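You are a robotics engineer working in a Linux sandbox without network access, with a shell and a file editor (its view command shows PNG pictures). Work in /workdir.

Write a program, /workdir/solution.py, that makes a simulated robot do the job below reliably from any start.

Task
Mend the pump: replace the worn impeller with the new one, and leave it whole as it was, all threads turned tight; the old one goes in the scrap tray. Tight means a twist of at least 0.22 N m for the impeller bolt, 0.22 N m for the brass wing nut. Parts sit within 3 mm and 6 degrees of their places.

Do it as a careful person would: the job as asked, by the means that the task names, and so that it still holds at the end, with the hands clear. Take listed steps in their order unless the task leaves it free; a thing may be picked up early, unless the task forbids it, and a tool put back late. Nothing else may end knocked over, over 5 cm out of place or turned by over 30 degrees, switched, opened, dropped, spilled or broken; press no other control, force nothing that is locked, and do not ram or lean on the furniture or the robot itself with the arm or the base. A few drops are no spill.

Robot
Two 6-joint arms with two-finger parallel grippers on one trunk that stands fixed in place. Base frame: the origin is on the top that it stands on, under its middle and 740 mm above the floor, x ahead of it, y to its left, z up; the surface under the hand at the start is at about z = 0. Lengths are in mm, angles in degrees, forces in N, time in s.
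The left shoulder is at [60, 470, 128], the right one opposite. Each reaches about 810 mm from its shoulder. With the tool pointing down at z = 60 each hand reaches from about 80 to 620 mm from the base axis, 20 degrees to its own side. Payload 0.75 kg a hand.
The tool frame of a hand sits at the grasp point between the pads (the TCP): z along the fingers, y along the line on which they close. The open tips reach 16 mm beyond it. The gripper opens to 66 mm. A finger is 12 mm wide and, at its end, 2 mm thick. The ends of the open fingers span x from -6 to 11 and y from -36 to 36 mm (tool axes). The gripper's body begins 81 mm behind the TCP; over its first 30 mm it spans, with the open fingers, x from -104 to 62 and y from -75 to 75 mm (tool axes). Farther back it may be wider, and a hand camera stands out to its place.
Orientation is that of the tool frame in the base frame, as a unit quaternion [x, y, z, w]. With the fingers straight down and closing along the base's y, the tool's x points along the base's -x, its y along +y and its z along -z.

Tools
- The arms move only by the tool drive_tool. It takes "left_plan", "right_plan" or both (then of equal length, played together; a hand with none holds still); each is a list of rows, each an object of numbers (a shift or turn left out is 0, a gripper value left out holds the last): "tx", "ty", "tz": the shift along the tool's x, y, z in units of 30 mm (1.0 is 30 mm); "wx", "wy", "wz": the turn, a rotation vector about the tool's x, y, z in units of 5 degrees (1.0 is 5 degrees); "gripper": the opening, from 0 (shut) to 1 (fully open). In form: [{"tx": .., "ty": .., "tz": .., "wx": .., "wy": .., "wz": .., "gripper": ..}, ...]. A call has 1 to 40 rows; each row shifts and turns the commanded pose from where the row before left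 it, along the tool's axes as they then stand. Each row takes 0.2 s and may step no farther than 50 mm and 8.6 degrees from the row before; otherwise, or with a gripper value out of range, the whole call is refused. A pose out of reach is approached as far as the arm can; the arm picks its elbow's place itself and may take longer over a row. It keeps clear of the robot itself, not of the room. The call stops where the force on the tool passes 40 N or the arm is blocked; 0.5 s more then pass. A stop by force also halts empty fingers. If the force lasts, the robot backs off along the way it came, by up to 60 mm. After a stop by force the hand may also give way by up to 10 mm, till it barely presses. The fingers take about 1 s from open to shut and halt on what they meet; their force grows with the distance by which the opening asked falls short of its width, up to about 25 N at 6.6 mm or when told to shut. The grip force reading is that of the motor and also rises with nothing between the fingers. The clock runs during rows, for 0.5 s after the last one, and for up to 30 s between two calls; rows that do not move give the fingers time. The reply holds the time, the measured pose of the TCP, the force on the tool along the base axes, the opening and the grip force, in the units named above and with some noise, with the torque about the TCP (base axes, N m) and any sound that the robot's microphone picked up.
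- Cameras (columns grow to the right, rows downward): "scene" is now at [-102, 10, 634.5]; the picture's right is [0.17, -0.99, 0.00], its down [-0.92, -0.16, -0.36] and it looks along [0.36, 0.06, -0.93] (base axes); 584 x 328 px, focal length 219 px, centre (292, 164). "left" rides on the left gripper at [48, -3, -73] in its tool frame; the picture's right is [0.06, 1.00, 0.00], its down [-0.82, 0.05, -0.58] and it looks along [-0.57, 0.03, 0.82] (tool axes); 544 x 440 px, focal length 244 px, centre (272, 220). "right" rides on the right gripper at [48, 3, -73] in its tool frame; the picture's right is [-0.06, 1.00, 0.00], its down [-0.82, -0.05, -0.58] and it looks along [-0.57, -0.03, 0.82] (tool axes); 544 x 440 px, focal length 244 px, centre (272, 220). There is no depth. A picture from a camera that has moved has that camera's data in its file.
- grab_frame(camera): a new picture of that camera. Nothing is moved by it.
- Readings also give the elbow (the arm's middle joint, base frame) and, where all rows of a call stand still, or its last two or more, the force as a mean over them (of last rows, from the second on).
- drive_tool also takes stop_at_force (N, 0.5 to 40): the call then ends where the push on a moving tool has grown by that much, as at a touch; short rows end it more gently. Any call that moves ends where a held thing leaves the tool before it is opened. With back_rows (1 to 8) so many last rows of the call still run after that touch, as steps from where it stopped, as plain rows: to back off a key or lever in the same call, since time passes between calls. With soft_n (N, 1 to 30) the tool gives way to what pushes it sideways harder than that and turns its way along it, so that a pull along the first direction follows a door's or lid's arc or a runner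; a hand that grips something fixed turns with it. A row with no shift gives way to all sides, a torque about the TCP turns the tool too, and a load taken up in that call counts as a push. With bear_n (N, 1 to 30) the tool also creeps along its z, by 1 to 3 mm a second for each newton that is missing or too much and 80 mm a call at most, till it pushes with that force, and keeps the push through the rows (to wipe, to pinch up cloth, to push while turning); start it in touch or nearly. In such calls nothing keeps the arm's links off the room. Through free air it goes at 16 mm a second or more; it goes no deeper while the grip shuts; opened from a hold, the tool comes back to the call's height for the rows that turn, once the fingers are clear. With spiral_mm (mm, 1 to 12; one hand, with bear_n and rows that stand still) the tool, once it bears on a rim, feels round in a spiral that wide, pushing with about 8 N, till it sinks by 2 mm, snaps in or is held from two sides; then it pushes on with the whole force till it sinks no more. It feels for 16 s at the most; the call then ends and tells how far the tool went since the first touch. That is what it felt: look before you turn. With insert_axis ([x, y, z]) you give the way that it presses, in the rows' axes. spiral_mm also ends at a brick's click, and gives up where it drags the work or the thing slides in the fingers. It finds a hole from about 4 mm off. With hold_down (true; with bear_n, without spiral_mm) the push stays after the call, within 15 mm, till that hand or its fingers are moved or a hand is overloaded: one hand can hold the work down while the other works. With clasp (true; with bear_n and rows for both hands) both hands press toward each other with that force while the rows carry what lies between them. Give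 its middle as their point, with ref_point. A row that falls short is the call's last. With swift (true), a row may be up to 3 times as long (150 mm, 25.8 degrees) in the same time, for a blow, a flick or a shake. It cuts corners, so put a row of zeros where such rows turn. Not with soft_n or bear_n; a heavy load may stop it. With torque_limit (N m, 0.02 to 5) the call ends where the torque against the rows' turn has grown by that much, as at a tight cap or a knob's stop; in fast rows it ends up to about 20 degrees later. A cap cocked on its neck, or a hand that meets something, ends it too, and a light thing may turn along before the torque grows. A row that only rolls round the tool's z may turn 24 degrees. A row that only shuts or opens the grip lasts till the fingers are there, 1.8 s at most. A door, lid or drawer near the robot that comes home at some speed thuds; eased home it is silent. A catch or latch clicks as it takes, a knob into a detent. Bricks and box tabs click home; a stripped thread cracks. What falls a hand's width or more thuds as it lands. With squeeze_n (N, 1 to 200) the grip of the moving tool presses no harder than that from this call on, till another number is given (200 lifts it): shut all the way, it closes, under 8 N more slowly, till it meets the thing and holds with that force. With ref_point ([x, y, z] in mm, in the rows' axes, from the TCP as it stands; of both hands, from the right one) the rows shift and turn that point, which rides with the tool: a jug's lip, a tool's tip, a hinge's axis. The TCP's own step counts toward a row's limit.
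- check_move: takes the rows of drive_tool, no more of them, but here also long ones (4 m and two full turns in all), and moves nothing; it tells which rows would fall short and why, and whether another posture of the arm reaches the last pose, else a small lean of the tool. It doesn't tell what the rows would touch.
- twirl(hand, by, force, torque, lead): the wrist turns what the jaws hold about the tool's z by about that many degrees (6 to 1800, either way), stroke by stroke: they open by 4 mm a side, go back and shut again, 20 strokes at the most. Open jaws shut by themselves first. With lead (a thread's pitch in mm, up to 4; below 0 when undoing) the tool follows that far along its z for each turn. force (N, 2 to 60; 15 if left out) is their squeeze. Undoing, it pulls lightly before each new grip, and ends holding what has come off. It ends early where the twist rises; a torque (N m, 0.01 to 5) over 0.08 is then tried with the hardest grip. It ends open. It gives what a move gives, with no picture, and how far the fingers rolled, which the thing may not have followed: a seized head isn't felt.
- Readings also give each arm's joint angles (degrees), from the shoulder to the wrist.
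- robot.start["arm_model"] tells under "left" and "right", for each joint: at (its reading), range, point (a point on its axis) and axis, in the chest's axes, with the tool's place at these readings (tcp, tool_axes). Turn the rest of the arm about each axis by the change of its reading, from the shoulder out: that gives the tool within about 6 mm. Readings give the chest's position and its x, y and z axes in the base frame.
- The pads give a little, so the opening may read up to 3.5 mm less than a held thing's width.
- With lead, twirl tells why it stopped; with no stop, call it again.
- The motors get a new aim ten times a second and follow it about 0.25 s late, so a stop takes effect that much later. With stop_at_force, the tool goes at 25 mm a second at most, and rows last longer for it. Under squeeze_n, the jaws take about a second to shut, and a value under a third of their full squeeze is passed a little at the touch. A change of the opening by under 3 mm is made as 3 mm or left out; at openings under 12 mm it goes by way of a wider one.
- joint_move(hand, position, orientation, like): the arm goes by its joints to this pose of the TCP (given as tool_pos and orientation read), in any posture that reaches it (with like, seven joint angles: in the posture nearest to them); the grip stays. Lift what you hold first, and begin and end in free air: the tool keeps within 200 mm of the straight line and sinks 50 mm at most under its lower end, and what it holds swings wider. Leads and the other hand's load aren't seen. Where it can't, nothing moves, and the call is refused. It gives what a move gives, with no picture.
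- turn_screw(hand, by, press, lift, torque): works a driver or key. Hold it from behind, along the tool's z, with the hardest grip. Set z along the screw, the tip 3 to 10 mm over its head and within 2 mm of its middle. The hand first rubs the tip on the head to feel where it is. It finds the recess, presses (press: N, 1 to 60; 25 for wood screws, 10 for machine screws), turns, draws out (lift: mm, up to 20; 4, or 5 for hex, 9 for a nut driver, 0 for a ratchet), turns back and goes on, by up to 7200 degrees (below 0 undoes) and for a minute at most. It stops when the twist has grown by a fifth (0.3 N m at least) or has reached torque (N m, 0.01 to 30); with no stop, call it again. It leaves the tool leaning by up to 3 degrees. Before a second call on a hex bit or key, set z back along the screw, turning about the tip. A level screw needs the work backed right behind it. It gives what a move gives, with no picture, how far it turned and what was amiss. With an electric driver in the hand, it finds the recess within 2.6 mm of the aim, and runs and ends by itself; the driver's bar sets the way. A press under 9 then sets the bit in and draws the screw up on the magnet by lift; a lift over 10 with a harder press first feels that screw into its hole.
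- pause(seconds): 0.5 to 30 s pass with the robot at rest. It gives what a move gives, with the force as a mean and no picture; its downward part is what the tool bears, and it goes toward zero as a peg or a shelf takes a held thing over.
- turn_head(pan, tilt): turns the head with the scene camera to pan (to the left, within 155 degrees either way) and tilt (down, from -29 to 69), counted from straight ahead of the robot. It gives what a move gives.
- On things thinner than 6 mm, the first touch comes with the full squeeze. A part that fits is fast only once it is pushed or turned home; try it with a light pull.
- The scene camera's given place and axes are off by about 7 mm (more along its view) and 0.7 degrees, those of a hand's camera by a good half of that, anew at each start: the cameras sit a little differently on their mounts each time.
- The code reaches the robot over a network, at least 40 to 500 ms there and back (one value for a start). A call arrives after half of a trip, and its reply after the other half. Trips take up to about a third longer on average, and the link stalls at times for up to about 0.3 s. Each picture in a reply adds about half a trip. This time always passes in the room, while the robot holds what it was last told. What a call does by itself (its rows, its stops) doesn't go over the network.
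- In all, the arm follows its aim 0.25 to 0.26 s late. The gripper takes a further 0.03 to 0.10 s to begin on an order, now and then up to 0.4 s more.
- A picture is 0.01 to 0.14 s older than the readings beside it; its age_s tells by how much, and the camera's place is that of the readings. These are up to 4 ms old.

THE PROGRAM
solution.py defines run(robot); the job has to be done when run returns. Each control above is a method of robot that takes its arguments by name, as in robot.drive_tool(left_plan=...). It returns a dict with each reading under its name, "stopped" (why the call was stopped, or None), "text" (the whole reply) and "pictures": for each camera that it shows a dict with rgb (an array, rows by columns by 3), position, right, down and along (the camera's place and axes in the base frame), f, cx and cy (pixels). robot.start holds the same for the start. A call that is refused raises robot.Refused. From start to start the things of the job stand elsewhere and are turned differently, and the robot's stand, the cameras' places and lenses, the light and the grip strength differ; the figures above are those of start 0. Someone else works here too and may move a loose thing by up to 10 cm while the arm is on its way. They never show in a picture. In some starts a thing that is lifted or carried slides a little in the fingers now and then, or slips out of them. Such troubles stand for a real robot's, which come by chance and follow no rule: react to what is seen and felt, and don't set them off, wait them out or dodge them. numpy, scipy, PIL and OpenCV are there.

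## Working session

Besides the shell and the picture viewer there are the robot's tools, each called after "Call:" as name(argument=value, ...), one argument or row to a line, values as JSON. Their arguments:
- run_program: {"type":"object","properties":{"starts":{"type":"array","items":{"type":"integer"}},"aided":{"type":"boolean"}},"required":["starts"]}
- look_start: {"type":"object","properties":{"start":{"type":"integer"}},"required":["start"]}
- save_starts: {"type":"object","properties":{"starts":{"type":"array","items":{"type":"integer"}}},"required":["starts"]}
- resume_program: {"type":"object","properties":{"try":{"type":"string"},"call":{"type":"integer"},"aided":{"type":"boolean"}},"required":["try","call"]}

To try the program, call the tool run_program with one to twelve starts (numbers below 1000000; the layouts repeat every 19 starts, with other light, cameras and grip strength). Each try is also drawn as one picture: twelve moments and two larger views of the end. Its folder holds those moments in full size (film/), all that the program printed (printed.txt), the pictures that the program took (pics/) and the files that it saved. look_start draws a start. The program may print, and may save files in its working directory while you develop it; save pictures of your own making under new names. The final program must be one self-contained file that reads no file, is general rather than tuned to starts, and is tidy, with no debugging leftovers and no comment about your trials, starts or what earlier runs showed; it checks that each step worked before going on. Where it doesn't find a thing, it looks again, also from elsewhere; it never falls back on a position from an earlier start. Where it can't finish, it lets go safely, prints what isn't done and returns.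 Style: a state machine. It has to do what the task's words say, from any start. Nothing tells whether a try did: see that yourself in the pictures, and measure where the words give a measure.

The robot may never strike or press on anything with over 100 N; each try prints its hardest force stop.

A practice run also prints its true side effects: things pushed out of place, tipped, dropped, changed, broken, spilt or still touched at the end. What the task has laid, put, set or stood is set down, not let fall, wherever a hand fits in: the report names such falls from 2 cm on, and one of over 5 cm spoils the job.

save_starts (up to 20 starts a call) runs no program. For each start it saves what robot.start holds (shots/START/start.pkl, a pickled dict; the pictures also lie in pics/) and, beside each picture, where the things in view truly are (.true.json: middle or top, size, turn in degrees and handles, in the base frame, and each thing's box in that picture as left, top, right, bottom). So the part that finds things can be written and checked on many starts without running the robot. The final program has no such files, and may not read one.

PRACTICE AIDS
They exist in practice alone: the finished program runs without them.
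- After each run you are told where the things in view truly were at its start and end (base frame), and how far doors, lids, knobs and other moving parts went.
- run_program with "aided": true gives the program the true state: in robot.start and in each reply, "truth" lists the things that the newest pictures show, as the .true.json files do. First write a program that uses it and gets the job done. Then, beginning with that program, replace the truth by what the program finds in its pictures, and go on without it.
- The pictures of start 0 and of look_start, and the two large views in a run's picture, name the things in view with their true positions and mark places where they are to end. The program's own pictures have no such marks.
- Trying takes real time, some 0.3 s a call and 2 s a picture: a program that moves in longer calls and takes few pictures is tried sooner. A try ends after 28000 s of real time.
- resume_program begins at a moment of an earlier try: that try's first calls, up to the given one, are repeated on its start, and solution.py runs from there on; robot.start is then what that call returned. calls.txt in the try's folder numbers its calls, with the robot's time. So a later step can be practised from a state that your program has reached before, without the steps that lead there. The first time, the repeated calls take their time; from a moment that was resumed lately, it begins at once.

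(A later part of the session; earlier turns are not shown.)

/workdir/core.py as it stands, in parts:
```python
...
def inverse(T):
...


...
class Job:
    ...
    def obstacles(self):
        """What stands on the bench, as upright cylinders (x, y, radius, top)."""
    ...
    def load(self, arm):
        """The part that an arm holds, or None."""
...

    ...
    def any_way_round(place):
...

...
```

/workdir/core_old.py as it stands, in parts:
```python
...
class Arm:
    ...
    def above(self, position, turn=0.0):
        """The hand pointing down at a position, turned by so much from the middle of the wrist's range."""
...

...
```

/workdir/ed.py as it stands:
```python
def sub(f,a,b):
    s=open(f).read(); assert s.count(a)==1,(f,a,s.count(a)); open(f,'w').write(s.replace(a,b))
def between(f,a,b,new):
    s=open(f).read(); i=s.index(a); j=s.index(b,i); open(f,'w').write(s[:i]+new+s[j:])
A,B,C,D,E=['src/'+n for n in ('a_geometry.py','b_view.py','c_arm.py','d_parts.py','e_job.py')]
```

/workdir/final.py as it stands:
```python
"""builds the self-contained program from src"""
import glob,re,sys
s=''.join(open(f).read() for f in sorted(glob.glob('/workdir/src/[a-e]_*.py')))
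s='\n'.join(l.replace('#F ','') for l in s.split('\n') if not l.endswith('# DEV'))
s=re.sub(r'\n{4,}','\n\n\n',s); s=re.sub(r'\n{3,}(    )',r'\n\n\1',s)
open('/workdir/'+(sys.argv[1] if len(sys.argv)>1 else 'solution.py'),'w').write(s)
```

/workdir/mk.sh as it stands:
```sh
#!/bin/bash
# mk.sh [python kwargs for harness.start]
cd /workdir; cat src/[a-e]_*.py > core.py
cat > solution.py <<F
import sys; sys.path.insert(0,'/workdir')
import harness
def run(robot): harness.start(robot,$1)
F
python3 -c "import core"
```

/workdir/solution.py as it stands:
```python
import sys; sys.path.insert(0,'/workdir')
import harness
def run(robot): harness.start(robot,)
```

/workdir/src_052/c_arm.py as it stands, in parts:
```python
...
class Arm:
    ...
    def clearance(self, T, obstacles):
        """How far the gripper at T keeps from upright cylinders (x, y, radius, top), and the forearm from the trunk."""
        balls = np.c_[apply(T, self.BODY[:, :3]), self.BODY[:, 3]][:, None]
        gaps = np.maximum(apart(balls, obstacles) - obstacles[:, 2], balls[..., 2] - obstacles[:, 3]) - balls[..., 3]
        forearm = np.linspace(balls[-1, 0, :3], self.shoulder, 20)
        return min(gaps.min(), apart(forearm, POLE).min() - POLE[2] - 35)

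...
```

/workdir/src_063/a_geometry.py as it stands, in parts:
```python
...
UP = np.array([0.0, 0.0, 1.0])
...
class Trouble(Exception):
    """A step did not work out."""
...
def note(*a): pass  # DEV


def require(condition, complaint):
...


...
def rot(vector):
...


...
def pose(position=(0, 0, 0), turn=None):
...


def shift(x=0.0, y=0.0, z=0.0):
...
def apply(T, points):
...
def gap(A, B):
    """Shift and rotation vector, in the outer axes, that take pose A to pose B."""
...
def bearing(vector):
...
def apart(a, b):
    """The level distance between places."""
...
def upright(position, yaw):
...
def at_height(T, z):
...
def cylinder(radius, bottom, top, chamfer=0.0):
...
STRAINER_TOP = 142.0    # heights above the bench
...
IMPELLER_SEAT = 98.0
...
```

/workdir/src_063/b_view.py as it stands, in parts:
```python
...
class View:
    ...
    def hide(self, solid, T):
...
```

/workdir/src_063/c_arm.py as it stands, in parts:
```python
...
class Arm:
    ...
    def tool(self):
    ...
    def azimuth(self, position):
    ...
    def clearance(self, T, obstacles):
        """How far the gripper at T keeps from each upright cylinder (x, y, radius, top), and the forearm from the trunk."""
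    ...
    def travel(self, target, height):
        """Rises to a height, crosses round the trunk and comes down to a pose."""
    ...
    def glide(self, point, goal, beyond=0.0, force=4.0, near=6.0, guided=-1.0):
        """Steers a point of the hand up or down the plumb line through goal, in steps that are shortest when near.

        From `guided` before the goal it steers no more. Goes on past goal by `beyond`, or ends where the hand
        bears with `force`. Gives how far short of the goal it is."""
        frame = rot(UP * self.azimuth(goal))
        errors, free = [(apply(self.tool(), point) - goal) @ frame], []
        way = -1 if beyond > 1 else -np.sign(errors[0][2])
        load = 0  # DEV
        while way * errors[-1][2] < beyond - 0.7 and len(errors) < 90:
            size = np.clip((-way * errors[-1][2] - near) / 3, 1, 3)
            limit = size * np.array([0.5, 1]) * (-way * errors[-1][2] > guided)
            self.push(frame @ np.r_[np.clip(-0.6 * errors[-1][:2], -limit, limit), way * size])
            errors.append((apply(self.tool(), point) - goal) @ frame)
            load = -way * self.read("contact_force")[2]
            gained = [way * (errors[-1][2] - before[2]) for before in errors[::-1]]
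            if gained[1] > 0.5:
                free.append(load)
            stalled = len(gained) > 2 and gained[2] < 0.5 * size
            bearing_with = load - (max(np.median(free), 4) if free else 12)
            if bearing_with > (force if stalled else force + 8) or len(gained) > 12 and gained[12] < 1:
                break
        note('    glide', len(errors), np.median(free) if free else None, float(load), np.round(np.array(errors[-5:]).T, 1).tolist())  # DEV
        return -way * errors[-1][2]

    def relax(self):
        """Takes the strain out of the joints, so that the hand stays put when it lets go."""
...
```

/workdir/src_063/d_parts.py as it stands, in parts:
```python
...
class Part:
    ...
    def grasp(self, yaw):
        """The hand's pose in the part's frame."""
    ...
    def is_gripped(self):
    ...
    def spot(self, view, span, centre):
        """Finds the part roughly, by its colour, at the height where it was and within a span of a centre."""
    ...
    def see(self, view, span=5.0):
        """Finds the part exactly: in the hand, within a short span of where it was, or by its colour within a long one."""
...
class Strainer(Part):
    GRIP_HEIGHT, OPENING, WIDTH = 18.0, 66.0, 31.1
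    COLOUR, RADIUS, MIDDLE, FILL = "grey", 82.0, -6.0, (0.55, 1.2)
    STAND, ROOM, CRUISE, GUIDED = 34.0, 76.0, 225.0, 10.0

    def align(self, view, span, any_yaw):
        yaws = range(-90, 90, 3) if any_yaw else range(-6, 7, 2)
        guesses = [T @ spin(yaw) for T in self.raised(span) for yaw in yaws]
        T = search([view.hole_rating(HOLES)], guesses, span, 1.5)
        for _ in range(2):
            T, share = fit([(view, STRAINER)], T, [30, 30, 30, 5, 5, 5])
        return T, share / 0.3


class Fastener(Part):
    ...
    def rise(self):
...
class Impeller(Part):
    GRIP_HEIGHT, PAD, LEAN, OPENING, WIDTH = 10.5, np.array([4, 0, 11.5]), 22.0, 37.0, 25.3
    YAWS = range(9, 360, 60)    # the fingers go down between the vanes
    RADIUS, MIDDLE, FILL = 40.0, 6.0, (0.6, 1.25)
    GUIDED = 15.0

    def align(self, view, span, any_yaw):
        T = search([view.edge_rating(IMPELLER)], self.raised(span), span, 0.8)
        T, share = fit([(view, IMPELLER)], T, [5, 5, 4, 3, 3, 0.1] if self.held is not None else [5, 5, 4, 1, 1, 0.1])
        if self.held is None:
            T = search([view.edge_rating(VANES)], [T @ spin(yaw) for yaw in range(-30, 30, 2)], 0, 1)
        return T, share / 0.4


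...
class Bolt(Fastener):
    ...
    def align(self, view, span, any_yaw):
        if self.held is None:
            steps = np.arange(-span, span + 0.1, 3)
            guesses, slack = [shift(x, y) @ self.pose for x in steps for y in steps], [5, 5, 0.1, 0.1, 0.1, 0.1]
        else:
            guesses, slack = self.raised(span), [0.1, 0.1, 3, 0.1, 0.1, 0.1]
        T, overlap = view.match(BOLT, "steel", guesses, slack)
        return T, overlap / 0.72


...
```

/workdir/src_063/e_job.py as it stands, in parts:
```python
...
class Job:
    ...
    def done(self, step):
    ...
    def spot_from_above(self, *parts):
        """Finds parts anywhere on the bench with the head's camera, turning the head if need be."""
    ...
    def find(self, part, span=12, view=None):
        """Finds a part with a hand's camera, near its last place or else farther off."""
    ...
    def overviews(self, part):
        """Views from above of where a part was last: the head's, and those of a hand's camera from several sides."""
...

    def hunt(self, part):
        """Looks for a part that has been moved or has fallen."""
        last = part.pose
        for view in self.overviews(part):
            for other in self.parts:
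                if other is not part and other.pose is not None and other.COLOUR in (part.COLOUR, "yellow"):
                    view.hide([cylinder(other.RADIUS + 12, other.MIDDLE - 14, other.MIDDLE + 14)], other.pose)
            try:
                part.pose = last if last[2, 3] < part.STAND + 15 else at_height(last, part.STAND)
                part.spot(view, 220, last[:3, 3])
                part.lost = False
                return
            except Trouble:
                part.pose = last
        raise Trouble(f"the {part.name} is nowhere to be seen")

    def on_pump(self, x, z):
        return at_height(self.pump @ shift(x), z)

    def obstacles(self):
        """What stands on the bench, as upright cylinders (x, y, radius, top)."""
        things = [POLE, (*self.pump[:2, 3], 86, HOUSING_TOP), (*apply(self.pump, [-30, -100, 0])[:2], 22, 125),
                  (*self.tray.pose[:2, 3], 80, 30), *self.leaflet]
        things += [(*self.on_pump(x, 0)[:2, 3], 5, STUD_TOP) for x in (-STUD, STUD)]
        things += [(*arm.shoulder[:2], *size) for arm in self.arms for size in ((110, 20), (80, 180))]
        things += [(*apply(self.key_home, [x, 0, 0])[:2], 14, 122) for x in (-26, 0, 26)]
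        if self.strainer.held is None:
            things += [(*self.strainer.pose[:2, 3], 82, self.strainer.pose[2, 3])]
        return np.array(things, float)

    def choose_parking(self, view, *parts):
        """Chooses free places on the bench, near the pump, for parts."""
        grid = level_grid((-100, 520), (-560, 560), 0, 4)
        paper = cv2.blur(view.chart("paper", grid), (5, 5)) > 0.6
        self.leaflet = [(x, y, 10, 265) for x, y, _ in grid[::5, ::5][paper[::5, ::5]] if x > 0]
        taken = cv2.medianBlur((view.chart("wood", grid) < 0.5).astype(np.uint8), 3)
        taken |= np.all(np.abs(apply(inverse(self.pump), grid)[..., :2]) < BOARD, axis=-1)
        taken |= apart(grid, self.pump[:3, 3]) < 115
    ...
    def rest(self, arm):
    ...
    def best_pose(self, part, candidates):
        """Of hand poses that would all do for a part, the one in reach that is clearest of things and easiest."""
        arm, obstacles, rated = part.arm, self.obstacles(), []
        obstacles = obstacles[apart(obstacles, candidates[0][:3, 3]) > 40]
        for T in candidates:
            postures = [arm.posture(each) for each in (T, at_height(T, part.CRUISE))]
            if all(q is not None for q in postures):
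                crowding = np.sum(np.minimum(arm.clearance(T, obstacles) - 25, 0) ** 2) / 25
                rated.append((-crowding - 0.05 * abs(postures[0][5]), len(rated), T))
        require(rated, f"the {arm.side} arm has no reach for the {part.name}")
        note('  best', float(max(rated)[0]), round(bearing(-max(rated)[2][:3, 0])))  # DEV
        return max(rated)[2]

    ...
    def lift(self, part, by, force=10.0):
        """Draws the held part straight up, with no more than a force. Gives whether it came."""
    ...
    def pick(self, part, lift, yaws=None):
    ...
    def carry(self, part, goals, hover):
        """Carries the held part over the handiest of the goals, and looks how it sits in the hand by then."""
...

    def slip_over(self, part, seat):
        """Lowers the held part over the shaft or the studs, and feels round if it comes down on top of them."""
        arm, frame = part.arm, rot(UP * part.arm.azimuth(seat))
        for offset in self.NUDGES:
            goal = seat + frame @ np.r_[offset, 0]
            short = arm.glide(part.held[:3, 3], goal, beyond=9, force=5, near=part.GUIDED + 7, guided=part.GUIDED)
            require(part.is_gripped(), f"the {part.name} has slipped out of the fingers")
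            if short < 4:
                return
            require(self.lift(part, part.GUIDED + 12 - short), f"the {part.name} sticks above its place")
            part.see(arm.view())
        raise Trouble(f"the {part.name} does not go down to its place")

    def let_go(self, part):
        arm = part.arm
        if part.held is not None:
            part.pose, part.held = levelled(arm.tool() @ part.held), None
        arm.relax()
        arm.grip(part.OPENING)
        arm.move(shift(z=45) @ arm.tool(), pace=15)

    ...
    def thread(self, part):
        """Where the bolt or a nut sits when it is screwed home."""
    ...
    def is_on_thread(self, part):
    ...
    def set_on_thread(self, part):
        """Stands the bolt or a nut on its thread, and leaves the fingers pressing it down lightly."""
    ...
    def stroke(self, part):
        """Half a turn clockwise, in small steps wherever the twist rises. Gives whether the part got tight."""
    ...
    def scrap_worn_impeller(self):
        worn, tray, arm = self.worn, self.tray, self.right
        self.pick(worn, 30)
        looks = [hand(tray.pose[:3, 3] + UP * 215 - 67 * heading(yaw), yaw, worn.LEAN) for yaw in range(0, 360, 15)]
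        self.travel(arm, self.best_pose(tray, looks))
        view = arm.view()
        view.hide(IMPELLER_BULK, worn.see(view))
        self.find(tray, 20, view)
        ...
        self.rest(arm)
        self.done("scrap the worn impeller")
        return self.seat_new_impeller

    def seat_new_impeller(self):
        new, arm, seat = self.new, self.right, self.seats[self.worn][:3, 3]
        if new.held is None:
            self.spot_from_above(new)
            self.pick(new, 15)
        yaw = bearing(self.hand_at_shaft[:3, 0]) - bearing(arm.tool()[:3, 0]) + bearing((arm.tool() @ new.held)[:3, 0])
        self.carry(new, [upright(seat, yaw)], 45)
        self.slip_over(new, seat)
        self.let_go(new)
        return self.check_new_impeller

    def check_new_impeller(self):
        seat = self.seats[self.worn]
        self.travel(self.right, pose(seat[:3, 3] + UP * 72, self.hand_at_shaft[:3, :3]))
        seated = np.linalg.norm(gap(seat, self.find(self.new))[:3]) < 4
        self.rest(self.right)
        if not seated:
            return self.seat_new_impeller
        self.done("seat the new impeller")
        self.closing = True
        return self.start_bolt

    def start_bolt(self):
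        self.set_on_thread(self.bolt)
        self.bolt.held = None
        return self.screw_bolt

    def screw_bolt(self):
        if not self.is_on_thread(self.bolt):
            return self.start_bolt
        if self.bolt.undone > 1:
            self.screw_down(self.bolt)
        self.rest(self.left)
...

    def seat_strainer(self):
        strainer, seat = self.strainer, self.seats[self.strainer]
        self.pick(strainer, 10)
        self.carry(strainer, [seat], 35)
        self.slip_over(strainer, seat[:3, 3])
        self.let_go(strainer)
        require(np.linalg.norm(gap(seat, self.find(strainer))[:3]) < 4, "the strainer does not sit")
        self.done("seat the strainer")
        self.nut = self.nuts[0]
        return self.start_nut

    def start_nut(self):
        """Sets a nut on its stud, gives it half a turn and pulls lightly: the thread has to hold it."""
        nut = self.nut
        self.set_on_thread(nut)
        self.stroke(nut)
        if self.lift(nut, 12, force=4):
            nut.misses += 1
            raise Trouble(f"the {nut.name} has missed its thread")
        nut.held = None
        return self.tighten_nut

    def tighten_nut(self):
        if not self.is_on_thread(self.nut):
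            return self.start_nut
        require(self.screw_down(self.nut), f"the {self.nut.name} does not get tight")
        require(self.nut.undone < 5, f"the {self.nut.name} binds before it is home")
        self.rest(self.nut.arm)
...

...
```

```bash
cd /workdir && cat > e12.py <<'EOF'
from ed import *
between(E,"    def hunt(self, part):","    def on_pump(self",'''    def hunt(self, part):
        """Looks for a part that has been moved or has fallen: at its seat if it was near that, then on the bench."""
        last, seat = part.pose, self.seat_of(part)
        if apart(last[:3, 3], seat[:3, 3]) < 25:
            with suppress(Trouble):
                part.pose = seat
                self.travel(part.arm, shift(z=50) @ self.best_pose(part, [seat @ part.grasp(yaw) for yaw in part.YAWS]))
                part.see(part.arm.view(), 8)
                part.lost = False
                return
        for view in self.overviews(part):
            view.hide([cylinder(90, -STRAINER_TOP, 25)], self.pump)
            view.hide([cylinder(15, 0, 1) + [x, y, 0] for x, y, _, _ in self.leaflet], np.eye(4))
            for other in self.parts:
                if other is not part and other.pose is not None and other.COLOUR in (part.COLOUR, "yellow"):
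                    view.hide([cylinder(other.RADIUS + 12, other.MIDDLE - 14, other.MIDDLE + 14)], other.pose)
            try:
                part.pose = last if last[2, 3] < part.STAND + 15 else at_height(last, part.STAND)
                part.spot(view, 220, last[:3, 3])
                part.lost = False
                return
            except Trouble:
                part.pose = last
        raise Trouble(f"the {part.name} is nowhere to be seen")

    def seat_of(self, part):
        """Where a part belongs."""
        if isinstance(part, Fastener):
            return shift(z=part.rise()) @ self.thread(part)
        if isinstance(part, Impeller):
            return self.seats.get(self.worn, self.on_pump(0, IMPELLER_SEAT))
        return self.key_home if part is self.key else self.seats.get(part, self.pump)

    def is_seated(self, part):
        return part.held is None and np.linalg.norm(gap(self.seat_of(part), part.pose)[:3]) < 4

''')
sub(E,"""            if all(q is not None for q in postures):
                crowding = np.sum(np.minimum(arm.clearance(T, obstacles) - 25, 0) ** 2) / 25
""","""            clearances = arm.clearance(T, obstacles)
            if all(q is not None for q in postures) and clearances.min() > -12:
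                crowding = np.sum(np.minimum(clearances - 25, 0) ** 2) / 25
""")
sub(E,"""arm has no reach for the {part.name}")""","""arm cannot get at the {part.name}")""")
between(E,"    def slip_over(self","    def let_go(self",'''    def slip_over(self, part, seat):
        """Lowers the held part over the shaft or the studs, and feels round if it comes down on top of them."""
        arm, frame = part.arm, rot(UP * part.arm.azimuth(seat))
        for offset in self.NUDGES:
            goal = seat + frame @ np.r_[offset, 0]
            short = arm.glide(part.held[:3, 3], goal, beyond=9, force=5, near=22, guided=part.GUIDED)
            if 4 < short < part.GUIDED:
                arm.relax()
                short = arm.glide(part.held[:3, 3], goal, beyond=9, force=12, near=22, guided=part.GUIDED)
            require(part.is_gripped(), f"the {part.name} has slipped out of the fingers")
            if short < part.GUIDED:
                return
            require(self.lift(part, max(26 - short, 4)), f"the {part.name} sticks above its place")
            part.see(arm.view())
        raise Trouble(f"the {part.name} does not go down to its place")

''')
sub(D,"34.0, 76.0, 225.0, 10.0","34.0, 76.0, 225.0, 4.0")
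sub(D,"GUIDED = 15.0","GUIDED = 14.0")
sub(D,"overlap / 0.72","overlap / 0.65")
between(E,"    def seat_new_impeller(self):","    def start_bolt(self):",'''    def seat_new_impeller(self):
        new, arm, seat = self.new, self.right, self.seat_of(self.new)[:3, 3]
        if self.is_seated(new):
            return self.check_new_impeller
        self.pick(new, 25 if new.pose[2, 3] > 50 else 15)
        yaw = bearing(self.hand_at_shaft[:3, 0]) - bearing(arm.tool()[:3, 0]) + bearing((arm.tool() @ new.held)[:3, 0])
        self.carry(new, [upright(seat, yaw)], 45)
        self.slip_over(new, seat)
        self.let_go(new)
        return self.check_new_impeller

    def check_new_impeller(self):
        new, seat = self.new, self.seat_of(self.new)
        self.travel(self.right, pose(seat[:3, 3] + UP * 72, self.hand_at_shaft[:3, :3]))
        new.pose = shift(z=2) @ seat
        self.find(new)
        self.rest(self.right)
        if not self.is_seated(new):
            return self.seat_new_impeller
        self.done("seat the new impeller")
        self.closing = True
        return self.start_bolt

''')
sub(E,"""        self.set_on_thread(self.bolt)
        self.bolt.held = None
""","""        if not self.is_on_thread(self.bolt):
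            self.set_on_thread(self.bolt)
            self.bolt.held = None
""")
between(E,"    def seat_strainer(self):","    def tighten_nut(self):",'''    def seat_strainer(self):
        strainer, seat = self.strainer, self.seat_of(self.strainer)
        if not self.is_seated(strainer):
            self.pick(strainer, 25 if strainer.pose[2, 3] > 100 else 10)
            self.carry(strainer, [seat], 35)
            self.slip_over(strainer, seat[:3, 3])
            self.let_go(strainer)
            self.find(strainer)
        require(self.is_seated(strainer), "the strainer does not sit")
        self.done("seat the strainer")
        self.nut = self.nuts[0]
        return self.start_nut

    def start_nut(self):
        """Sets a nut on its stud, gives it half a turn and pulls lightly: the thread has to hold it back."""
        nut, arm = self.nut, self.nut.arm
        if not self.is_on_thread(nut):
            self.set_on_thread(nut)
            self.stroke(nut)
            raised = apply(arm.tool(), nut.held[:3, 3]) + UP * 12
            if arm.glide(nut.held[:3, 3], raised, force=4, near=-9) < 3 and nut.is_gripped():
                nut.misses += 1
                raise Trouble(f"the {nut.name} has missed its thread")
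            nut.held = None
        return self.tighten_nut

''')
sub(C,"bearing_with = load - (max(np.median(free), 4) if free else 12)","bearing_with = load - (np.clip(np.median(free), 4, 13) if free else 12)")
sub(E,"""        self.done("scrap the worn impeller")
""","""        self.done("scrap the worn impeller")
        with suppress(Trouble):
            self.spot_from_above(self.new)
""")
EOF
python3 e12.py && ./mk.sh "" && grep -h "^  best" runs/06[23]_*/log.txt | awk '{print $2}' | sort -n | head -20 | tr '\n' ' '; echo; grep -h -B1 "== tighten_nut" runs/06[23]_*/log.txt | grep glide | sed -E 's/ +/ /g; s/\[\[.*\], \[.*, ([-0-9.]+)\]\]/\1/; s/glide//' | tr '\n' ';'
```

```text
-442.06 -441.47 -440.74 -440.39 -211.09 -210.19 -205.43 -203.05 -199.72 -199.01 -71.84 -70.56 -53.99 -50.77 -37.76 -35.57 -30.86 -27.54 -25.57 -24.99 
  5 None 18.4 -11.8;  3 None 22.2 -12.0;  5 None 18.8 -11.8;  3 None 25.8 -11.9;  5 None 17.6 -11.8;  4 None 23.3 -11.8;  5 None 17.8 -11.8;  3 None 19.0 -11.9;  5 None 16.8 -11.8;  3 None 19.3 -11.9;  5 None 18.3 -11.9;  3 None 18.9 -12.0;  5 None 18.0 -11.9;  3 None 19.8 -11.9;  5 None 19.6 -11.8;  4 None 17.3 -11.8;  4 None 16.6 -12.0;  6 None 19.7 -11.8;  3 None 22.0 -12.0;  5 None 18.3 -11.8;  3 None 21.5 -11.9;  6 None 20.9 -11.7;  3 None 19.8 -12.0;  6 None 19.4 -11.7;  3 None 18.9 -12.0;  5 None 20.2 -11.8;  3 None 20.9 -12.0;  5 None 17.4 -11.9;  3 None 19.6 -12.0;  5 None 16.7 -11.8;  3 None 17.9 -11.9;  6 None 19.9 -11.8;  3 None 17.8 -12.0;  5 None 19.6 -11.8;  3 None 23.6 -11.8;  6 None 19.5 -11.6;  3 None 21.0 -11.9;  6 None 19.4 -11.8;  3 None 21.3 -12.0;
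```

```bash
cd /workdir && for d in runs/06[23]_* runs/058_*; do awk -v d=$d '/^==/{st=$2;c=$4} /^  best/ && $2<-28 && $2>-150{print d,st,c,$2,$3}' $d/log.txt; done | head -20; cat > t91.py <<'EOF'
import pickle,glob,numpy as np,core,sys
from core import *
import collections
low=collections.defaultdict(list)
for d in sorted(glob.glob('runs/06[23]_*')):
    for name,get in (('park_nut',lambda j:(j.nut,[g@inverse(j.nut.held) for g in j.any_way_round(j.parking[j.nut])])),
                     ('lift_strainer',lambda j:(j.strainer,[j.pump@j.strainer.grasp(-180)])),
                     ('park_strainer',lambda j:(j.strainer,[upright(j.parking[j.strainer]+UP*34,90)@inverse(j.strainer.held)])),
                     ('lift_worn_impeller',lambda j:(j.worn,[j.worn.pose@j.worn.grasp(y) for y in j.worn.YAWS])),
                     ('seat_new_impeller',lambda j:(j.new,[j.new.pose@j.new.grasp(y) for y in j.new.YAWS])),
                     ('scrap_worn_impeller',lambda j:(j.worn,[g@inverse(j.worn.held) for g in j.any_way_round(j.tray.pose[:3,3])])),
                     ('take_key',lambda j:(j.key,[j.key.pose@j.key.grasp(y) for y in j.key.YAWS]))):
        for f in sorted(glob.glob(f'{d}/cp*_{name}.pkl'))[:2 if name=='park_nut' else 1]:
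            j,_=pickle.load(open(f,'rb')); p,c=get(j)
            try:
                T=j.best_pose(p,c); o=j.obstacles(); o=o[apart(o,T[:3,3])>40]; low[name].append(round(p.arm.clearance(T,o).min()))
            except Trouble: low[name].append(-99)
for k,v in low.items(): print(k,sorted(v)[:8])
EOF
OMP_NUM_THREADS=1 python3 t91.py
```

```text
runs/062_start58 seat_new_impeller 675 -53.99 69
runs/062_start59 seat_new_impeller 656 -50.77 69
runs/062_start59 seat_new_impeller 656 -35.57 45
runs/063_start103 seat_new_impeller 696 -30.86 69
runs/063_start103 seat_new_impeller 696 -70.56 51
runs/063_start84 seat_new_impeller 679 -37.76 69
runs/063_start84 seat_new_impeller 679 -71.84 51
runs/058_start39 seat_new_impeller 710 -62.56 69
runs/058_start40 seat_new_impeller 671 -42.49 69
runs/058_start40 seat_new_impeller 671 -44.63 47
runs/058_start46 seat_new_impeller 663 -39.4 69
runs/058_start46 seat_new_impeller 663 -69.15 49
park_nut [20, 21, 23, 23, 24, 24, 25, 31]
lift_strainer [41, 41, 41, 41, 41, 41, 41, 41]
park_strainer [26, 32, 45, 46, 46, 46, 46, 46]
lift_worn_impeller [1, 1, 1, 1, 1, 1, 1, 1]
seat_new_impeller [-6, -4, 4, 6, 13, 16, 18, 19]
scrap_worn_impeller [21, 21, 22, 22, 23, 23, 24, 24]
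take_key [60, 60, 60, 60, 60, 60, 60, 60]
```

```bash
cd /workdir && sed -i 's/clearances.min() > -12/clearances.min() > -20/' src/e_job.py && python3 final.py fin.py && awk 'length>120{print FILENAME": "length": "$0}' fin.py
```

```text
fin.py: 122:         """For each point of an outline: its shift per unit of motion, its way to an edge, and if it is found and seen."""
fin.py: 126:         between = np.s_[int(wood.centre[1]) - 100:int(wood.centre[1]) + 60, int(wood.centre[0]) - 45:int(wood.centre[0]) + 45]
fin.py: 124:         """How far the gripper at T keeps from each upright cylinder (x, y, radius, top), and the forearm from the trunk."""
fin.py: 122:             require(q is not None and self.allows(np.r_[q[:5], 0], -2), f"a way leads out of the {self.side} arm's reach")
fin.py: 121:         """Rolls the hand about its own axis, anticlockwise as seen from above. Gives whether a torque limit ended it."""
fin.py: 123:         """Finds the part exactly: in the hand, within a short span of where it was, or by its colour within a long one."""
fin.py: 121:         """Hovers over a thread. Gives the view, and from the part beneath where the bolt or nut sits when it is home."""
fin.py: 124:         """Sets the key on the bolt and swings it, anticlockwise if way is 1, under a light push: it drops in where it fits.
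```

```bash
cd /workdir && cat > e13.py <<'EOF'
from ed import *
sub(B,"For each point of an outline: its shift per unit of motion, its way to an edge, and if it is found and seen.","For each point of an outline: its shift per unit of motion, its way to an edge, if it is found and seen.")
sub(C,"""        between = np.s_[int(wood.centre[1]) - 100:int(wood.centre[1]) + 60, int(wood.centre[0]) - 45:int(wood.centre[0]) + 45]
""","""        column, row = wood.centre.astype(int)
        between = np.s_[row - 100:row + 60, column - 45:column + 45]
""")
sub(C,"How far the gripper at T keeps from each upright cylinder (x, y, radius, top), and the forearm from the trunk.","How far the gripper at T keeps from upright cylinders (x, y, radius, top), and the forearm from the trunk.")
sub(C,"""f"a way leads out of the {self.side} arm's reach")""","""f"a way leaves the {self.side} arm's reach")""")
sub(C,"Rolls the hand about its own axis, anticlockwise as seen from above. Gives whether a torque limit ended it.","Rolls the hand about its own axis, anticlockwise from above. Gives whether a torque limit ended it.")
sub(D,"Finds the part exactly: in the hand, within a short span of where it was, or by its colour within a long one.","Finds the part exactly: in the hand, within a short span of where it was, or by colour within a long one.")
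sub(E,"Hovers over a thread. Gives the view, and from the part beneath where the bolt or nut sits when it is home.","Hovers over a thread. Gives the view and, from the part beneath, where the bolt or nut sits when home.")
sub(E,"Sets the key on the bolt and swings it, anticlockwise if way is 1, under a light push: it drops in where it fits.","Sets the key on the bolt and swings it, anticlockwise if way is 1, pushing lightly so that it drops in.")
EOF
python3 e13.py && python3 final.py && awk 'length>120' solution.py | wc -l; python3 -c "import solution" && grep -c "note(" solution.py; python3 -m pyflakes solution.py 2>/dev/null; wc -l solution.py; cp solution.py solution_064.py
```

```text
0
0
1699 solution.py
```

Call:
run_program(
  starts=[200,201,202,203,204,205,206,207,208,209,210,211],
)

```text
start 200: the program ran to its end; ended at 2138 s after 1370 calls; force stops 0; side effects: none; picture: runs/064_start200/film.png
truly, at the start (base frame, mm): new impeller middle [97.0, -123.0, 10.0], turned -63.0 degrees; pump strainer middle [190.0, 50.0, 134.0], turned -90.0 degrees; brass wing nut middle [190.0, 112.0, 154.0], turned -90.0 degrees; brass wing nut middle [190.0, -12.0, 154.0], turned -90.0 degrees; worn impeller middle [190.0, 50.0, 108.0], turned -90.0 degrees; scrap tray top [138.0, -297.0, 4.0], turned 70.0 degrees; yellow hex key middle [259.0, -186.0, 62.0], turned 0.0 degrees; leaflet middle [463.0, 338.0, 133.0], turned -85.0 degrees; scrap tray middle [138.0, -297.0, 15.0], turned -110.0 degrees
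truly, at the end (base frame, mm): new impeller middle [190.0, 50.0, 108.0], turned -21.0 degrees; pump strainer middle [191.0, 50.0, 134.0], turned -90.0 degrees; brass wing nut middle [190.0, 112.0, 154.0], turned -154.0 degrees; brass wing nut middle [190.0, -12.0, 154.0], turned 107.0 degrees; worn impeller middle [141.0, -294.0, 14.0], turned 148.0 degrees; scrap tray top [138.0, -297.0, 4.0], turned 70.0 degrees; yellow hex key middle [259.0, -188.0, 62.0], turned 4.0 degrees; leaflet middle [463.0, 338.0, 133.0], turned -85.0 degrees; scrap tray middle [138.0, -297.0, 15.0], turned -110.0 degrees
The pump is mended.

start 201: the program ran to its end; ended at 1784 s after 1389 calls; force stops 0; side effects: none; picture: runs/064_start201/film.png
truly, at the start (base frame, mm): new impeller middle [96.0, -108.0, 10.0], turned 118.0 degrees; pump strainer middle [190.0, 50.0, 134.0], turned -90.0 degrees; brass wing nut middle [190.0, 112.0, 154.0], turned -90.0 degrees; brass wing nut middle [190.0, -12.0, 154.0], turned -90.0 degrees; worn impeller middle [190.0, 50.0, 108.0], turned -90.0 degrees; scrap tray top [55.0, -256.0, 4.0], turned 82.0 degrees; yellow hex key middle [259.0, -186.0, 62.0], turned 0.0 degrees; scrap tray middle [55.0, -256.0, 15.0], turned -98.0 degrees; leaflet middle [380.0, 390.0, 133.0], turned -98.0 degrees
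truly, at the end (base frame, mm): new impeller middle [190.0, 50.0, 108.0], turned 148.0 degrees; pump strainer middle [190.0, 49.0, 134.0], turned -90.0 degrees; brass wing nut middle [190.0, 112.0, 154.0], turned -143.0 degrees; brass wing nut middle [190.0, -12.0, 154.0], turned 104.0 degrees; worn impeller middle [49.0, -258.0, 14.0], turned -60.0 degrees; scrap tray top [55.0, -256.0, 4.0], turned 81.0 degrees; leaflet middle [380.0, 390.0, 133.0], turned -98.0 degrees; yellow hex key middle [261.0, -187.0, 62.0], turned 1.0 degrees; scrap tray middle [55.0, -256.0, 15.0], turned -99.0 degrees
scrap_worn_impeller: the worn impeller stops 26 mm above its place
The pump is mended.

start 202: the program ran to its end; ended at 1762 s after 1387 calls; force stops 0; side effects: none; picture: runs/064_start202/film.png
truly, at the start (base frame, mm): new impeller middle [66.0, -118.0, 10.0], turned -51.0 degrees; pump strainer middle [190.0, 50.0, 134.0], turned -90.0 degrees; brass wing nut middle [190.0, 112.0, 154.0], turned -90.0 degrees; brass wing nut middle [190.0, -12.0, 154.0], turned -90.0 degrees; worn impeller middle [190.0, 50.0, 108.0], turned -90.0 degrees; scrap tray top [108.0, -264.0, 4.0], turned 78.0 degrees; yellow hex key middle [259.0, -186.0, 62.0], turned 0.0 degrees; leaflet middle [440.0, 198.0, 133.0], turned -87.0 degrees; scrap tray middle [108.0, -264.0, 15.0], turned -102.0 degrees
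truly, at the end (base frame, mm): new impeller middle [190.0, 50.0, 108.0], turned -30.0 degrees; pump strainer middle [191.0, 50.0, 134.0], turned -90.0 degrees; brass wing nut middle [190.0, 112.0, 154.0], turned -152.0 degrees; brass wing nut middle [190.0, -12.0, 154.0], turned 115.0 degrees; worn impeller middle [109.0, -261.0, 14.0], turned -75.0 degrees; scrap tray top [108.0, -264.0, 4.0], turned 78.0 degrees; yellow hex key middle [263.0, -185.0, 62.0], turned -1.0 degrees; scrap tray middle [108.0, -264.0, 15.0], turned -102.0 degrees; leaflet middle [440.0, 198.0, 133.0], turned -87.0 degrees
The pump is mended.

start 203: the program ran to its end; ended at 1586 s after 1198 calls; force stops 4, the hardest at 40 N; side effects: pump key is still touched; picture: runs/064_start203/film.png
truly, at the start (base frame, mm): new impeller middle [125.0, -81.0, 10.0], turned 170.0 degrees; pump strainer middle [190.0, 100.0, 134.0], turned -90.0 degrees; brass wing nut middle [190.0, 162.0, 154.0], turned -90.0 degrees; brass wing nut middle [190.0, 38.0, 154.0], turned -90.0 degrees; worn impeller middle [190.0, 100.0, 108.0], turned -90.0 degrees; scrap tray top [158.0, -238.0, 4.0], turned 73.0 degrees; leaflet middle [493.0, 228.0, 133.0], turned -88.0 degrees; yellow hex key middle [259.0, -136.0, 62.0], turned 0.0 degrees; scrap tray middle [158.0, -238.0, 15.0], turned -107.0 degrees
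truly, at the end (base frame, mm): new impeller middle [190.0, 100.0, 108.0], turned -150.0 degrees; pump strainer middle [255.0, 345.0, 26.0], turned -89.0 degrees; impeller bolt middle [190.0, 100.0, 120.0], turned -93.0 degrees; brass wing nut middle [36.0, 259.0, 12.0], turned 60.0 degrees; brass wing nut middle [341.0, -286.0, 12.0], turned 13.0 degrees; worn impeller middle [154.0, -233.0, 14.0], turned -120.0 degrees; scrap tray top [158.0, -237.0, 4.0], turned 73.0 degrees; yellow hex key middle [286.0, -136.0, 152.0], turned -1.0 degrees; scrap tray middle [158.0, -237.0, 15.0], turned -107.0 degrees; leaflet middle [493.0, 228.0, 133.0], turned -88.0 degrees
tighten_bolt: the key sticks in the socket
tighten_bolt: a place is out of the right arm's reach
tighten_bolt: stopped in row 1 (right hand): the force on the tool passed its limit at 40 N (the readings are from after the stop); the commanded pose is now the measured one
tighten_bolt: stopped in row 2 (right hand): the force on the tool passed its limit at 40 N (the readings are from after the stop); the commanded pose is now the measured one
tighten_bolt: stopped in row 2 (right hand): the force on the tool passed its limit at 40 N (the readings are from after the stop); the commanded pose is now the measured one
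tighten_bolt: stopped in row 4 (right hand): the force on the tool passed its limit at 40 N (the readings are from after the stop); the commanded pose is now the measured one
tighten_bolt: the key's shaft is not to be seen
Not done: tighten the impeller bolt, seat the strainer, tighten the left wing nut, tighten the right wing nut

start 204: the program ran to its end; ended at 1683 s after 1343 calls; force stops 0; side effects: none; picture: runs/064_start204/film.png
truly, at the start (base frame, mm): new impeller middle [122.0, -127.0, 10.0], turned -100.0 degrees; pump strainer middle [190.0, 50.0, 134.0], turned -90.0 degrees; brass wing nut middle [190.0, 112.0, 154.0], turned -90.0 degrees; brass wing nut middle [190.0, -12.0, 154.0], turned -90.0 degrees; worn impeller middle [190.0, 50.0, 108.0], turned -90.0 degrees; scrap tray top [63.0, -282.0, 4.0], turned 75.0 degrees; yellow hex key middle [259.0, -186.0, 62.0], turned 0.0 degrees; leaflet middle [446.0, 204.0, 133.0], turned -88.0 degrees; scrap tray middle [63.0, -282.0, 15.0], turned -105.0 degrees
truly, at the end (base frame, mm): new impeller middle [190.0, 50.0, 108.0], turned -31.0 degrees; pump strainer middle [189.0, 50.0, 134.0], turned -90.0 degrees; brass wing nut middle [190.0, 112.0, 154.0], turned -144.0 degrees; brass wing nut middle [190.0, -12.0, 154.0], turned 105.0 degrees; worn impeller middle [66.0, -283.0, 14.0], turned 169.0 degrees; scrap tray top [63.0, -281.0, 4.0], turned 75.0 degrees; yellow hex key middle [262.0, -185.0, 62.0], turned -1.0 degrees; scrap tray middle [63.0, -281.0, 15.0], turned -105.0 degrees; leaflet middle [446.0, 204.0, 133.0], turned -88.0 degrees
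The pump is mended.

start 205: the program ran to its end; ended at 2152 s after 1412 calls; force stops 0; side effects: none; picture: runs/064_start205/film.png
truly, at the start (base frame, mm): new impeller middle [48.0, -120.0, 10.0], turned -85.0 degrees; pump strainer middle [190.0, 0.0, 134.0], turned -90.0 degrees; brass wing nut middle [190.0, 62.0, 154.0], turned -90.0 degrees; brass wing nut middle [190.0, -62.0, 154.0], turned -90.0 degrees; worn impeller middle [190.0, 0.0, 108.0], turned -90.0 degrees; scrap tray top [44.0, -265.0, 4.0], turned 95.0 degrees; yellow hex key middle [259.0, -236.0, 62.0], turned 0.0 degrees; scrap tray middle [44.0, -265.0, 15.0], turned -85.0 degrees
truly, at the end (base frame, mm): new impeller middle [190.0, 0.0, 108.0], turned -93.0 degrees; pump strainer middle [190.0, 0.0, 134.0], turned -90.0 degrees; brass wing nut middle [190.0, 62.0, 154.0], turned -148.0 degrees; brass wing nut middle [190.0, -62.0, 154.0], turned 112.0 degrees; worn impeller middle [47.0, -265.0, 14.0], turned -62.0 degrees; scrap tray top [44.0, -265.0, 4.0], turned 95.0 degrees; yellow hex key middle [262.0, -237.0, 62.0], turned -5.0 degrees; scrap tray middle [44.0, -265.0, 15.0], turned -85.0 degrees
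The pump is mended.

start 206: the program ran to its end; ended at 1744 s after 1323 calls; force stops 0; side effects: none; picture: runs/064_start206/film.png
truly, at the start (base frame, mm): new impeller middle [19.0, -138.0, 10.0], turned -83.0 degrees; pump strainer middle [190.0, 0.0, 134.0], turned -90.0 degrees; brass wing nut middle [190.0, 62.0, 154.0], turned -90.0 degrees; brass wing nut middle [190.0, -62.0, 154.0], turned -90.0 degrees; worn impeller middle [190.0, 0.0, 108.0], turned -90.0 degrees; scrap tray top [80.0, -278.0, 4.0], turned 98.0 degrees; yellow hex key middle [259.0, -236.0, 62.0], turned 0.0 degrees; leaflet middle [387.0, 335.0, 133.0], turned -89.0 degrees; scrap tray middle [80.0, -278.0, 15.0], turned -82.0 degrees
truly, at the end (base frame, mm): new impeller middle [190.0, 0.0, 108.0], turned -90.0 degrees; pump strainer middle [191.0, 0.0, 134.0], turned -90.0 degrees; brass wing nut middle [190.0, 62.0, 154.0], turned 38.0 degrees; brass wing nut middle [190.0, -62.0, 154.0], turned 109.0 degrees; worn impeller middle [78.0, -270.0, 14.0], turned -159.0 degrees; scrap tray top [80.0, -278.0, 4.0], turned 98.0 degrees; yellow hex key middle [259.0, -238.0, 62.0], turned 2.0 degrees; leaflet middle [387.0, 335.0, 133.0], turned -89.0 degrees; scrap tray middle [80.0, -278.0, 15.0], turned -82.0 degrees
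The pump is mended.

start 207: the program ran to its end; ended at 2143 s after 1381 calls; force stops 0; side effects: none; picture: runs/064_start207/film.png
truly, at the start (base frame, mm): new impeller middle [113.0, -120.0, 10.0], turned 138.0 degrees; pump strainer middle [190.0, 50.0, 134.0], turned -90.0 degrees; brass wing nut middle [190.0, 112.0, 154.0], turned -90.0 degrees; brass wing nut middle [190.0, -12.0, 154.0], turned -90.0 degrees; worn impeller middle [190.0, 50.0, 108.0], turned -90.0 degrees; scrap tray top [171.0, -314.0, 4.0], turned 59.0 degrees; yellow hex key middle [259.0, -186.0, 62.0], turned 0.0 degrees; scrap tray middle [171.0, -314.0, 15.0], turned -121.0 degrees; leaflet middle [483.0, 307.0, 133.0], turned -86.0 degrees
truly, at the end (base frame, mm): new impeller middle [190.0, 50.0, 108.0], turned 150.0 degrees; pump strainer middle [190.0, 49.0, 134.0], turned -90.0 degrees; brass wing nut middle [190.0, 112.0, 154.0], turned -139.0 degrees; brass wing nut middle [190.0, -12.0, 154.0], turned 105.0 degrees; worn impeller middle [174.0, -316.0, 14.0], turned 134.0 degrees; scrap tray top [171.0, -314.0, 4.0], turned 58.0 degrees; yellow hex key middle [261.0, -187.0, 62.0], turned -1.0 degrees; scrap tray middle [171.0, -314.0, 15.0], turned -122.0 degrees; leaflet middle [483.0, 307.0, 133.0], turned -86.0 degrees
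start_nut: the right wing nut is not where it was expected
The pump is mended.

start 208: the program ran to its end; ended at 1415 s after 942 calls; force stops 0; side effects: none; picture: runs/064_start208/film.png
truly, at the start (base frame, mm): new impeller middle [45.0, -115.0, 10.0], turned 78.0 degrees; pump strainer middle [190.0, 50.0, 134.0], turned -90.0 degrees; brass wing nut middle [190.0, 112.0, 154.0], turned -90.0 degrees; brass wing nut middle [190.0, -12.0, 154.0], turned -90.0 degrees; worn impeller middle [190.0, 50.0, 108.0], turned -90.0 degrees; scrap tray top [71.0, -260.0, 4.0], turned 83.0 degrees; yellow hex key middle [259.0, -186.0, 62.0], turned 0.0 degrees; leaflet middle [425.0, 265.0, 133.0], turned -92.0 degrees; scrap tray middle [71.0, -260.0, 15.0], turned -97.0 degrees
truly, at the end (base frame, mm): new impeller middle [190.0, 52.0, 121.0], turned 90.0 degrees; pump strainer middle [222.0, 270.0, 26.0], turned -89.0 degrees; impeller bolt middle [29.0, 164.0, 11.0], turned 162.0 degrees; brass wing nut middle [57.0, 243.0, 12.0], turned 73.0 degrees; brass wing nut middle [250.0, -337.0, 12.0], turned 16.0 degrees; worn impeller middle [69.0, -259.0, 14.0], turned -59.0 degrees; scrap tray top [71.0, -259.0, 4.0], turned 83.0 degrees; yellow hex key middle [260.0, -188.0, 62.0], turned 0.0 degrees; leaflet middle [425.0, 265.0, 133.0], turned -92.0 degrees; scrap tray middle [71.0, -259.0, 15.0], turned -97.0 degrees
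check_new_impeller: the new impeller is not where it was expected
check_new_impeller: the new impeller is nowhere to be seen
check_new_impeller: a place is out of the right arm's reach
check_new_impeller: a place is out of the right arm's reach
check_new_impeller: a place is out of the right arm's reach
check_new_impeller: a place is out of the right arm's reach
check_new_impeller: a place is out of the right arm's reach
Not done: seat the new impeller, tighten the impeller bolt, seat the strainer, tighten the left wing nut, tighten the right wing nut

start 209: the program ran to its end; ended at 1890 s after 1498 calls; force stops 0; side effects: none; picture: runs/064_start209/film.png
truly, at the start (base frame, mm): new impeller middle [126.0, -70.0, 10.0], turned 87.0 degrees; pump strainer middle [140.0, 100.0, 134.0], turned -90.0 degrees; brass wing nut middle [140.0, 162.0, 154.0], turned -90.0 degrees; brass wing nut middle [140.0, 38.0, 154.0], turned -90.0 degrees; worn impeller middle [140.0, 100.0, 108.0], turned -90.0 degrees; scrap tray top [17.0, -212.0, 4.0], turned 100.0 degrees; leaflet middle [456.0, 378.0, 133.0], turned -90.0 degrees; yellow hex key middle [209.0, -136.0, 62.0], turned 0.0 degrees
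truly, at the end (base frame, mm): new impeller middle [140.0, 100.0, 108.0], turned 152.0 degrees; pump strainer middle [140.0, 100.0, 134.0], turned -91.0 degrees; brass wing nut middle [140.0, 162.0, 154.0], turned -153.0 degrees; brass wing nut middle [140.0, 38.0, 154.0], turned 127.0 degrees; worn impeller middle [20.0, -208.0, 14.0], turned -93.0 degrees; scrap tray top [18.0, -212.0, 4.0], turned 100.0 degrees; leaflet middle [456.0, 378.0, 133.0], turned -90.0 degrees; yellow hex key middle [210.0, -134.0, 62.0], turned 1.0 degrees; scrap tray middle [18.0, -212.0, 15.0], turned -80.0 degrees
seat_strainer: the strainer does not go down to its place
The pump is mended.

start 210: the program ran to its end; ended at 2352 s after 1459 calls; force stops 0; side effects: none; picture: runs/064_start210/film.png
truly, at the start (base frame, mm): new impeller middle [122.0, -53.0, 10.0], turned -160.0 degrees; pump strainer middle [140.0, 100.0, 134.0], turned -90.0 degrees; brass wing nut middle [140.0, 162.0, 154.0], turned -90.0 degrees; brass wing nut middle [140.0, 38.0, 154.0], turned -90.0 degrees; worn impeller middle [140.0, 100.0, 108.0], turned -90.0 degrees; scrap tray top [31.0, -227.0, 4.0], turned 98.0 degrees; leaflet middle [440.0, 361.0, 133.0], turned -86.0 degrees; yellow hex key middle [209.0, -136.0, 62.0], turned 0.0 degrees
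truly, at the end (base frame, mm): new impeller middle [140.0, 100.0, 108.0], turned -148.0 degrees; pump strainer middle [140.0, 100.0, 134.0], turned -91.0 degrees; brass wing nut middle [140.0, 162.0, 154.0], turned -153.0 degrees; brass wing nut middle [140.0, 38.0, 154.0], turned 125.0 degrees; worn impeller middle [28.0, -208.0, 14.0], turned -91.0 degrees; scrap tray top [31.0, -226.0, 4.0], turned 98.0 degrees; leaflet middle [440.0, 361.0, 133.0], turned -86.0 degrees; yellow hex key middle [211.0, -138.0, 62.0], turned 0.0 degrees; scrap tray middle [31.0, -226.0, 15.0], turned -82.0 degrees
lift_worn_impeller: stopped in row 1 (right hand): the held thing left the tool; the commanded pose is now the measured one
The pump is mended.

start 211: the program ran to its end; ended at 1727 s after 1316 calls; force stops 0; side effects: none; picture: runs/064_start211/film.png
truly, at the start (base frame, mm): new impeller middle [185.0, -94.0, 10.0], turned 157.0 degrees; pump strainer middle [190.0, 50.0, 134.0], turned -90.0 degrees; brass wing nut middle [190.0, 112.0, 154.0], turned -90.0 degrees; brass wing nut middle [190.0, -12.0, 154.0], turned -90.0 degrees; worn impeller middle [190.0, 50.0, 108.0], turned -90.0 degrees; scrap tray top [123.0, -233.0, 4.0], turned 93.0 degrees; yellow hex key middle [259.0, -186.0, 62.0], turned 0.0 degrees; scrap tray middle [123.0, -233.0, 15.0], turned -87.0 degrees; leaflet middle [480.0, 330.0, 133.0], turned -99.0 degrees
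truly, at the end (base frame, mm): new impeller middle [190.0, 50.0, 108.0], turned -149.0 degrees; pump strainer middle [191.0, 50.0, 134.0], turned -90.0 degrees; brass wing nut middle [190.0, 112.0, 154.0], turned -147.0 degrees; brass wing nut middle [190.0, -12.0, 154.0], turned 99.0 degrees; worn impeller middle [126.0, -229.0, 14.0], turned -120.0 degrees; scrap tray top [123.0, -232.0, 4.0], turned 93.0 degrees; yellow hex key middle [262.0, -187.0, 62.0], turned 0.0 degrees; leaflet middle [480.0, 330.0, 133.0], turned -99.0 degrees; scrap tray middle [123.0, -232.0, 15.0], turned -87.0 degrees
The pump is mended.
```

```bash
cd /workdir; ls runs/064_start208/pics | wc -l; ls runs/064_start208/pics | grep png | tail -42 | tr '\n' ' '; echo; grep -n "grab_frame" runs/064_start208/calls.txt | tail -42 | awk '{print $1}' | cut -d: -f2 | tr '\n' ' '
```

```text
152
436_right.png 447_left.png 449_left.png 451_left.png 464_left.png 466_left.png 469_left.png 515_right.png 523_left.png 525_left.png 527_left.png 532_left.png 534_left.png 537_left.png 580_right.png 582_right.png 637_right.png 642_left.png 645_left.png 647_left.png 731_left.png 745_right.png 747_right.png 772_right.png 790_right.png 792_right.png 812_right.png 814_scene.png 817_right.png 819_right.png 821_right.png 835_right.png 848_right.png 878_right.png 930_right.png 937_right.png 939_scene.png 941_scene.png 943_right.png 962_scene.png 964_left.png 987_left.png 
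389 399 401 403 416 418 420 465 472 474 476 481 483 485 527 529 583 587 590 592 674 687 689 714 731 733 753 755 758 760 762 776 789 818 869 876 878 880 882 901 903 926 
```

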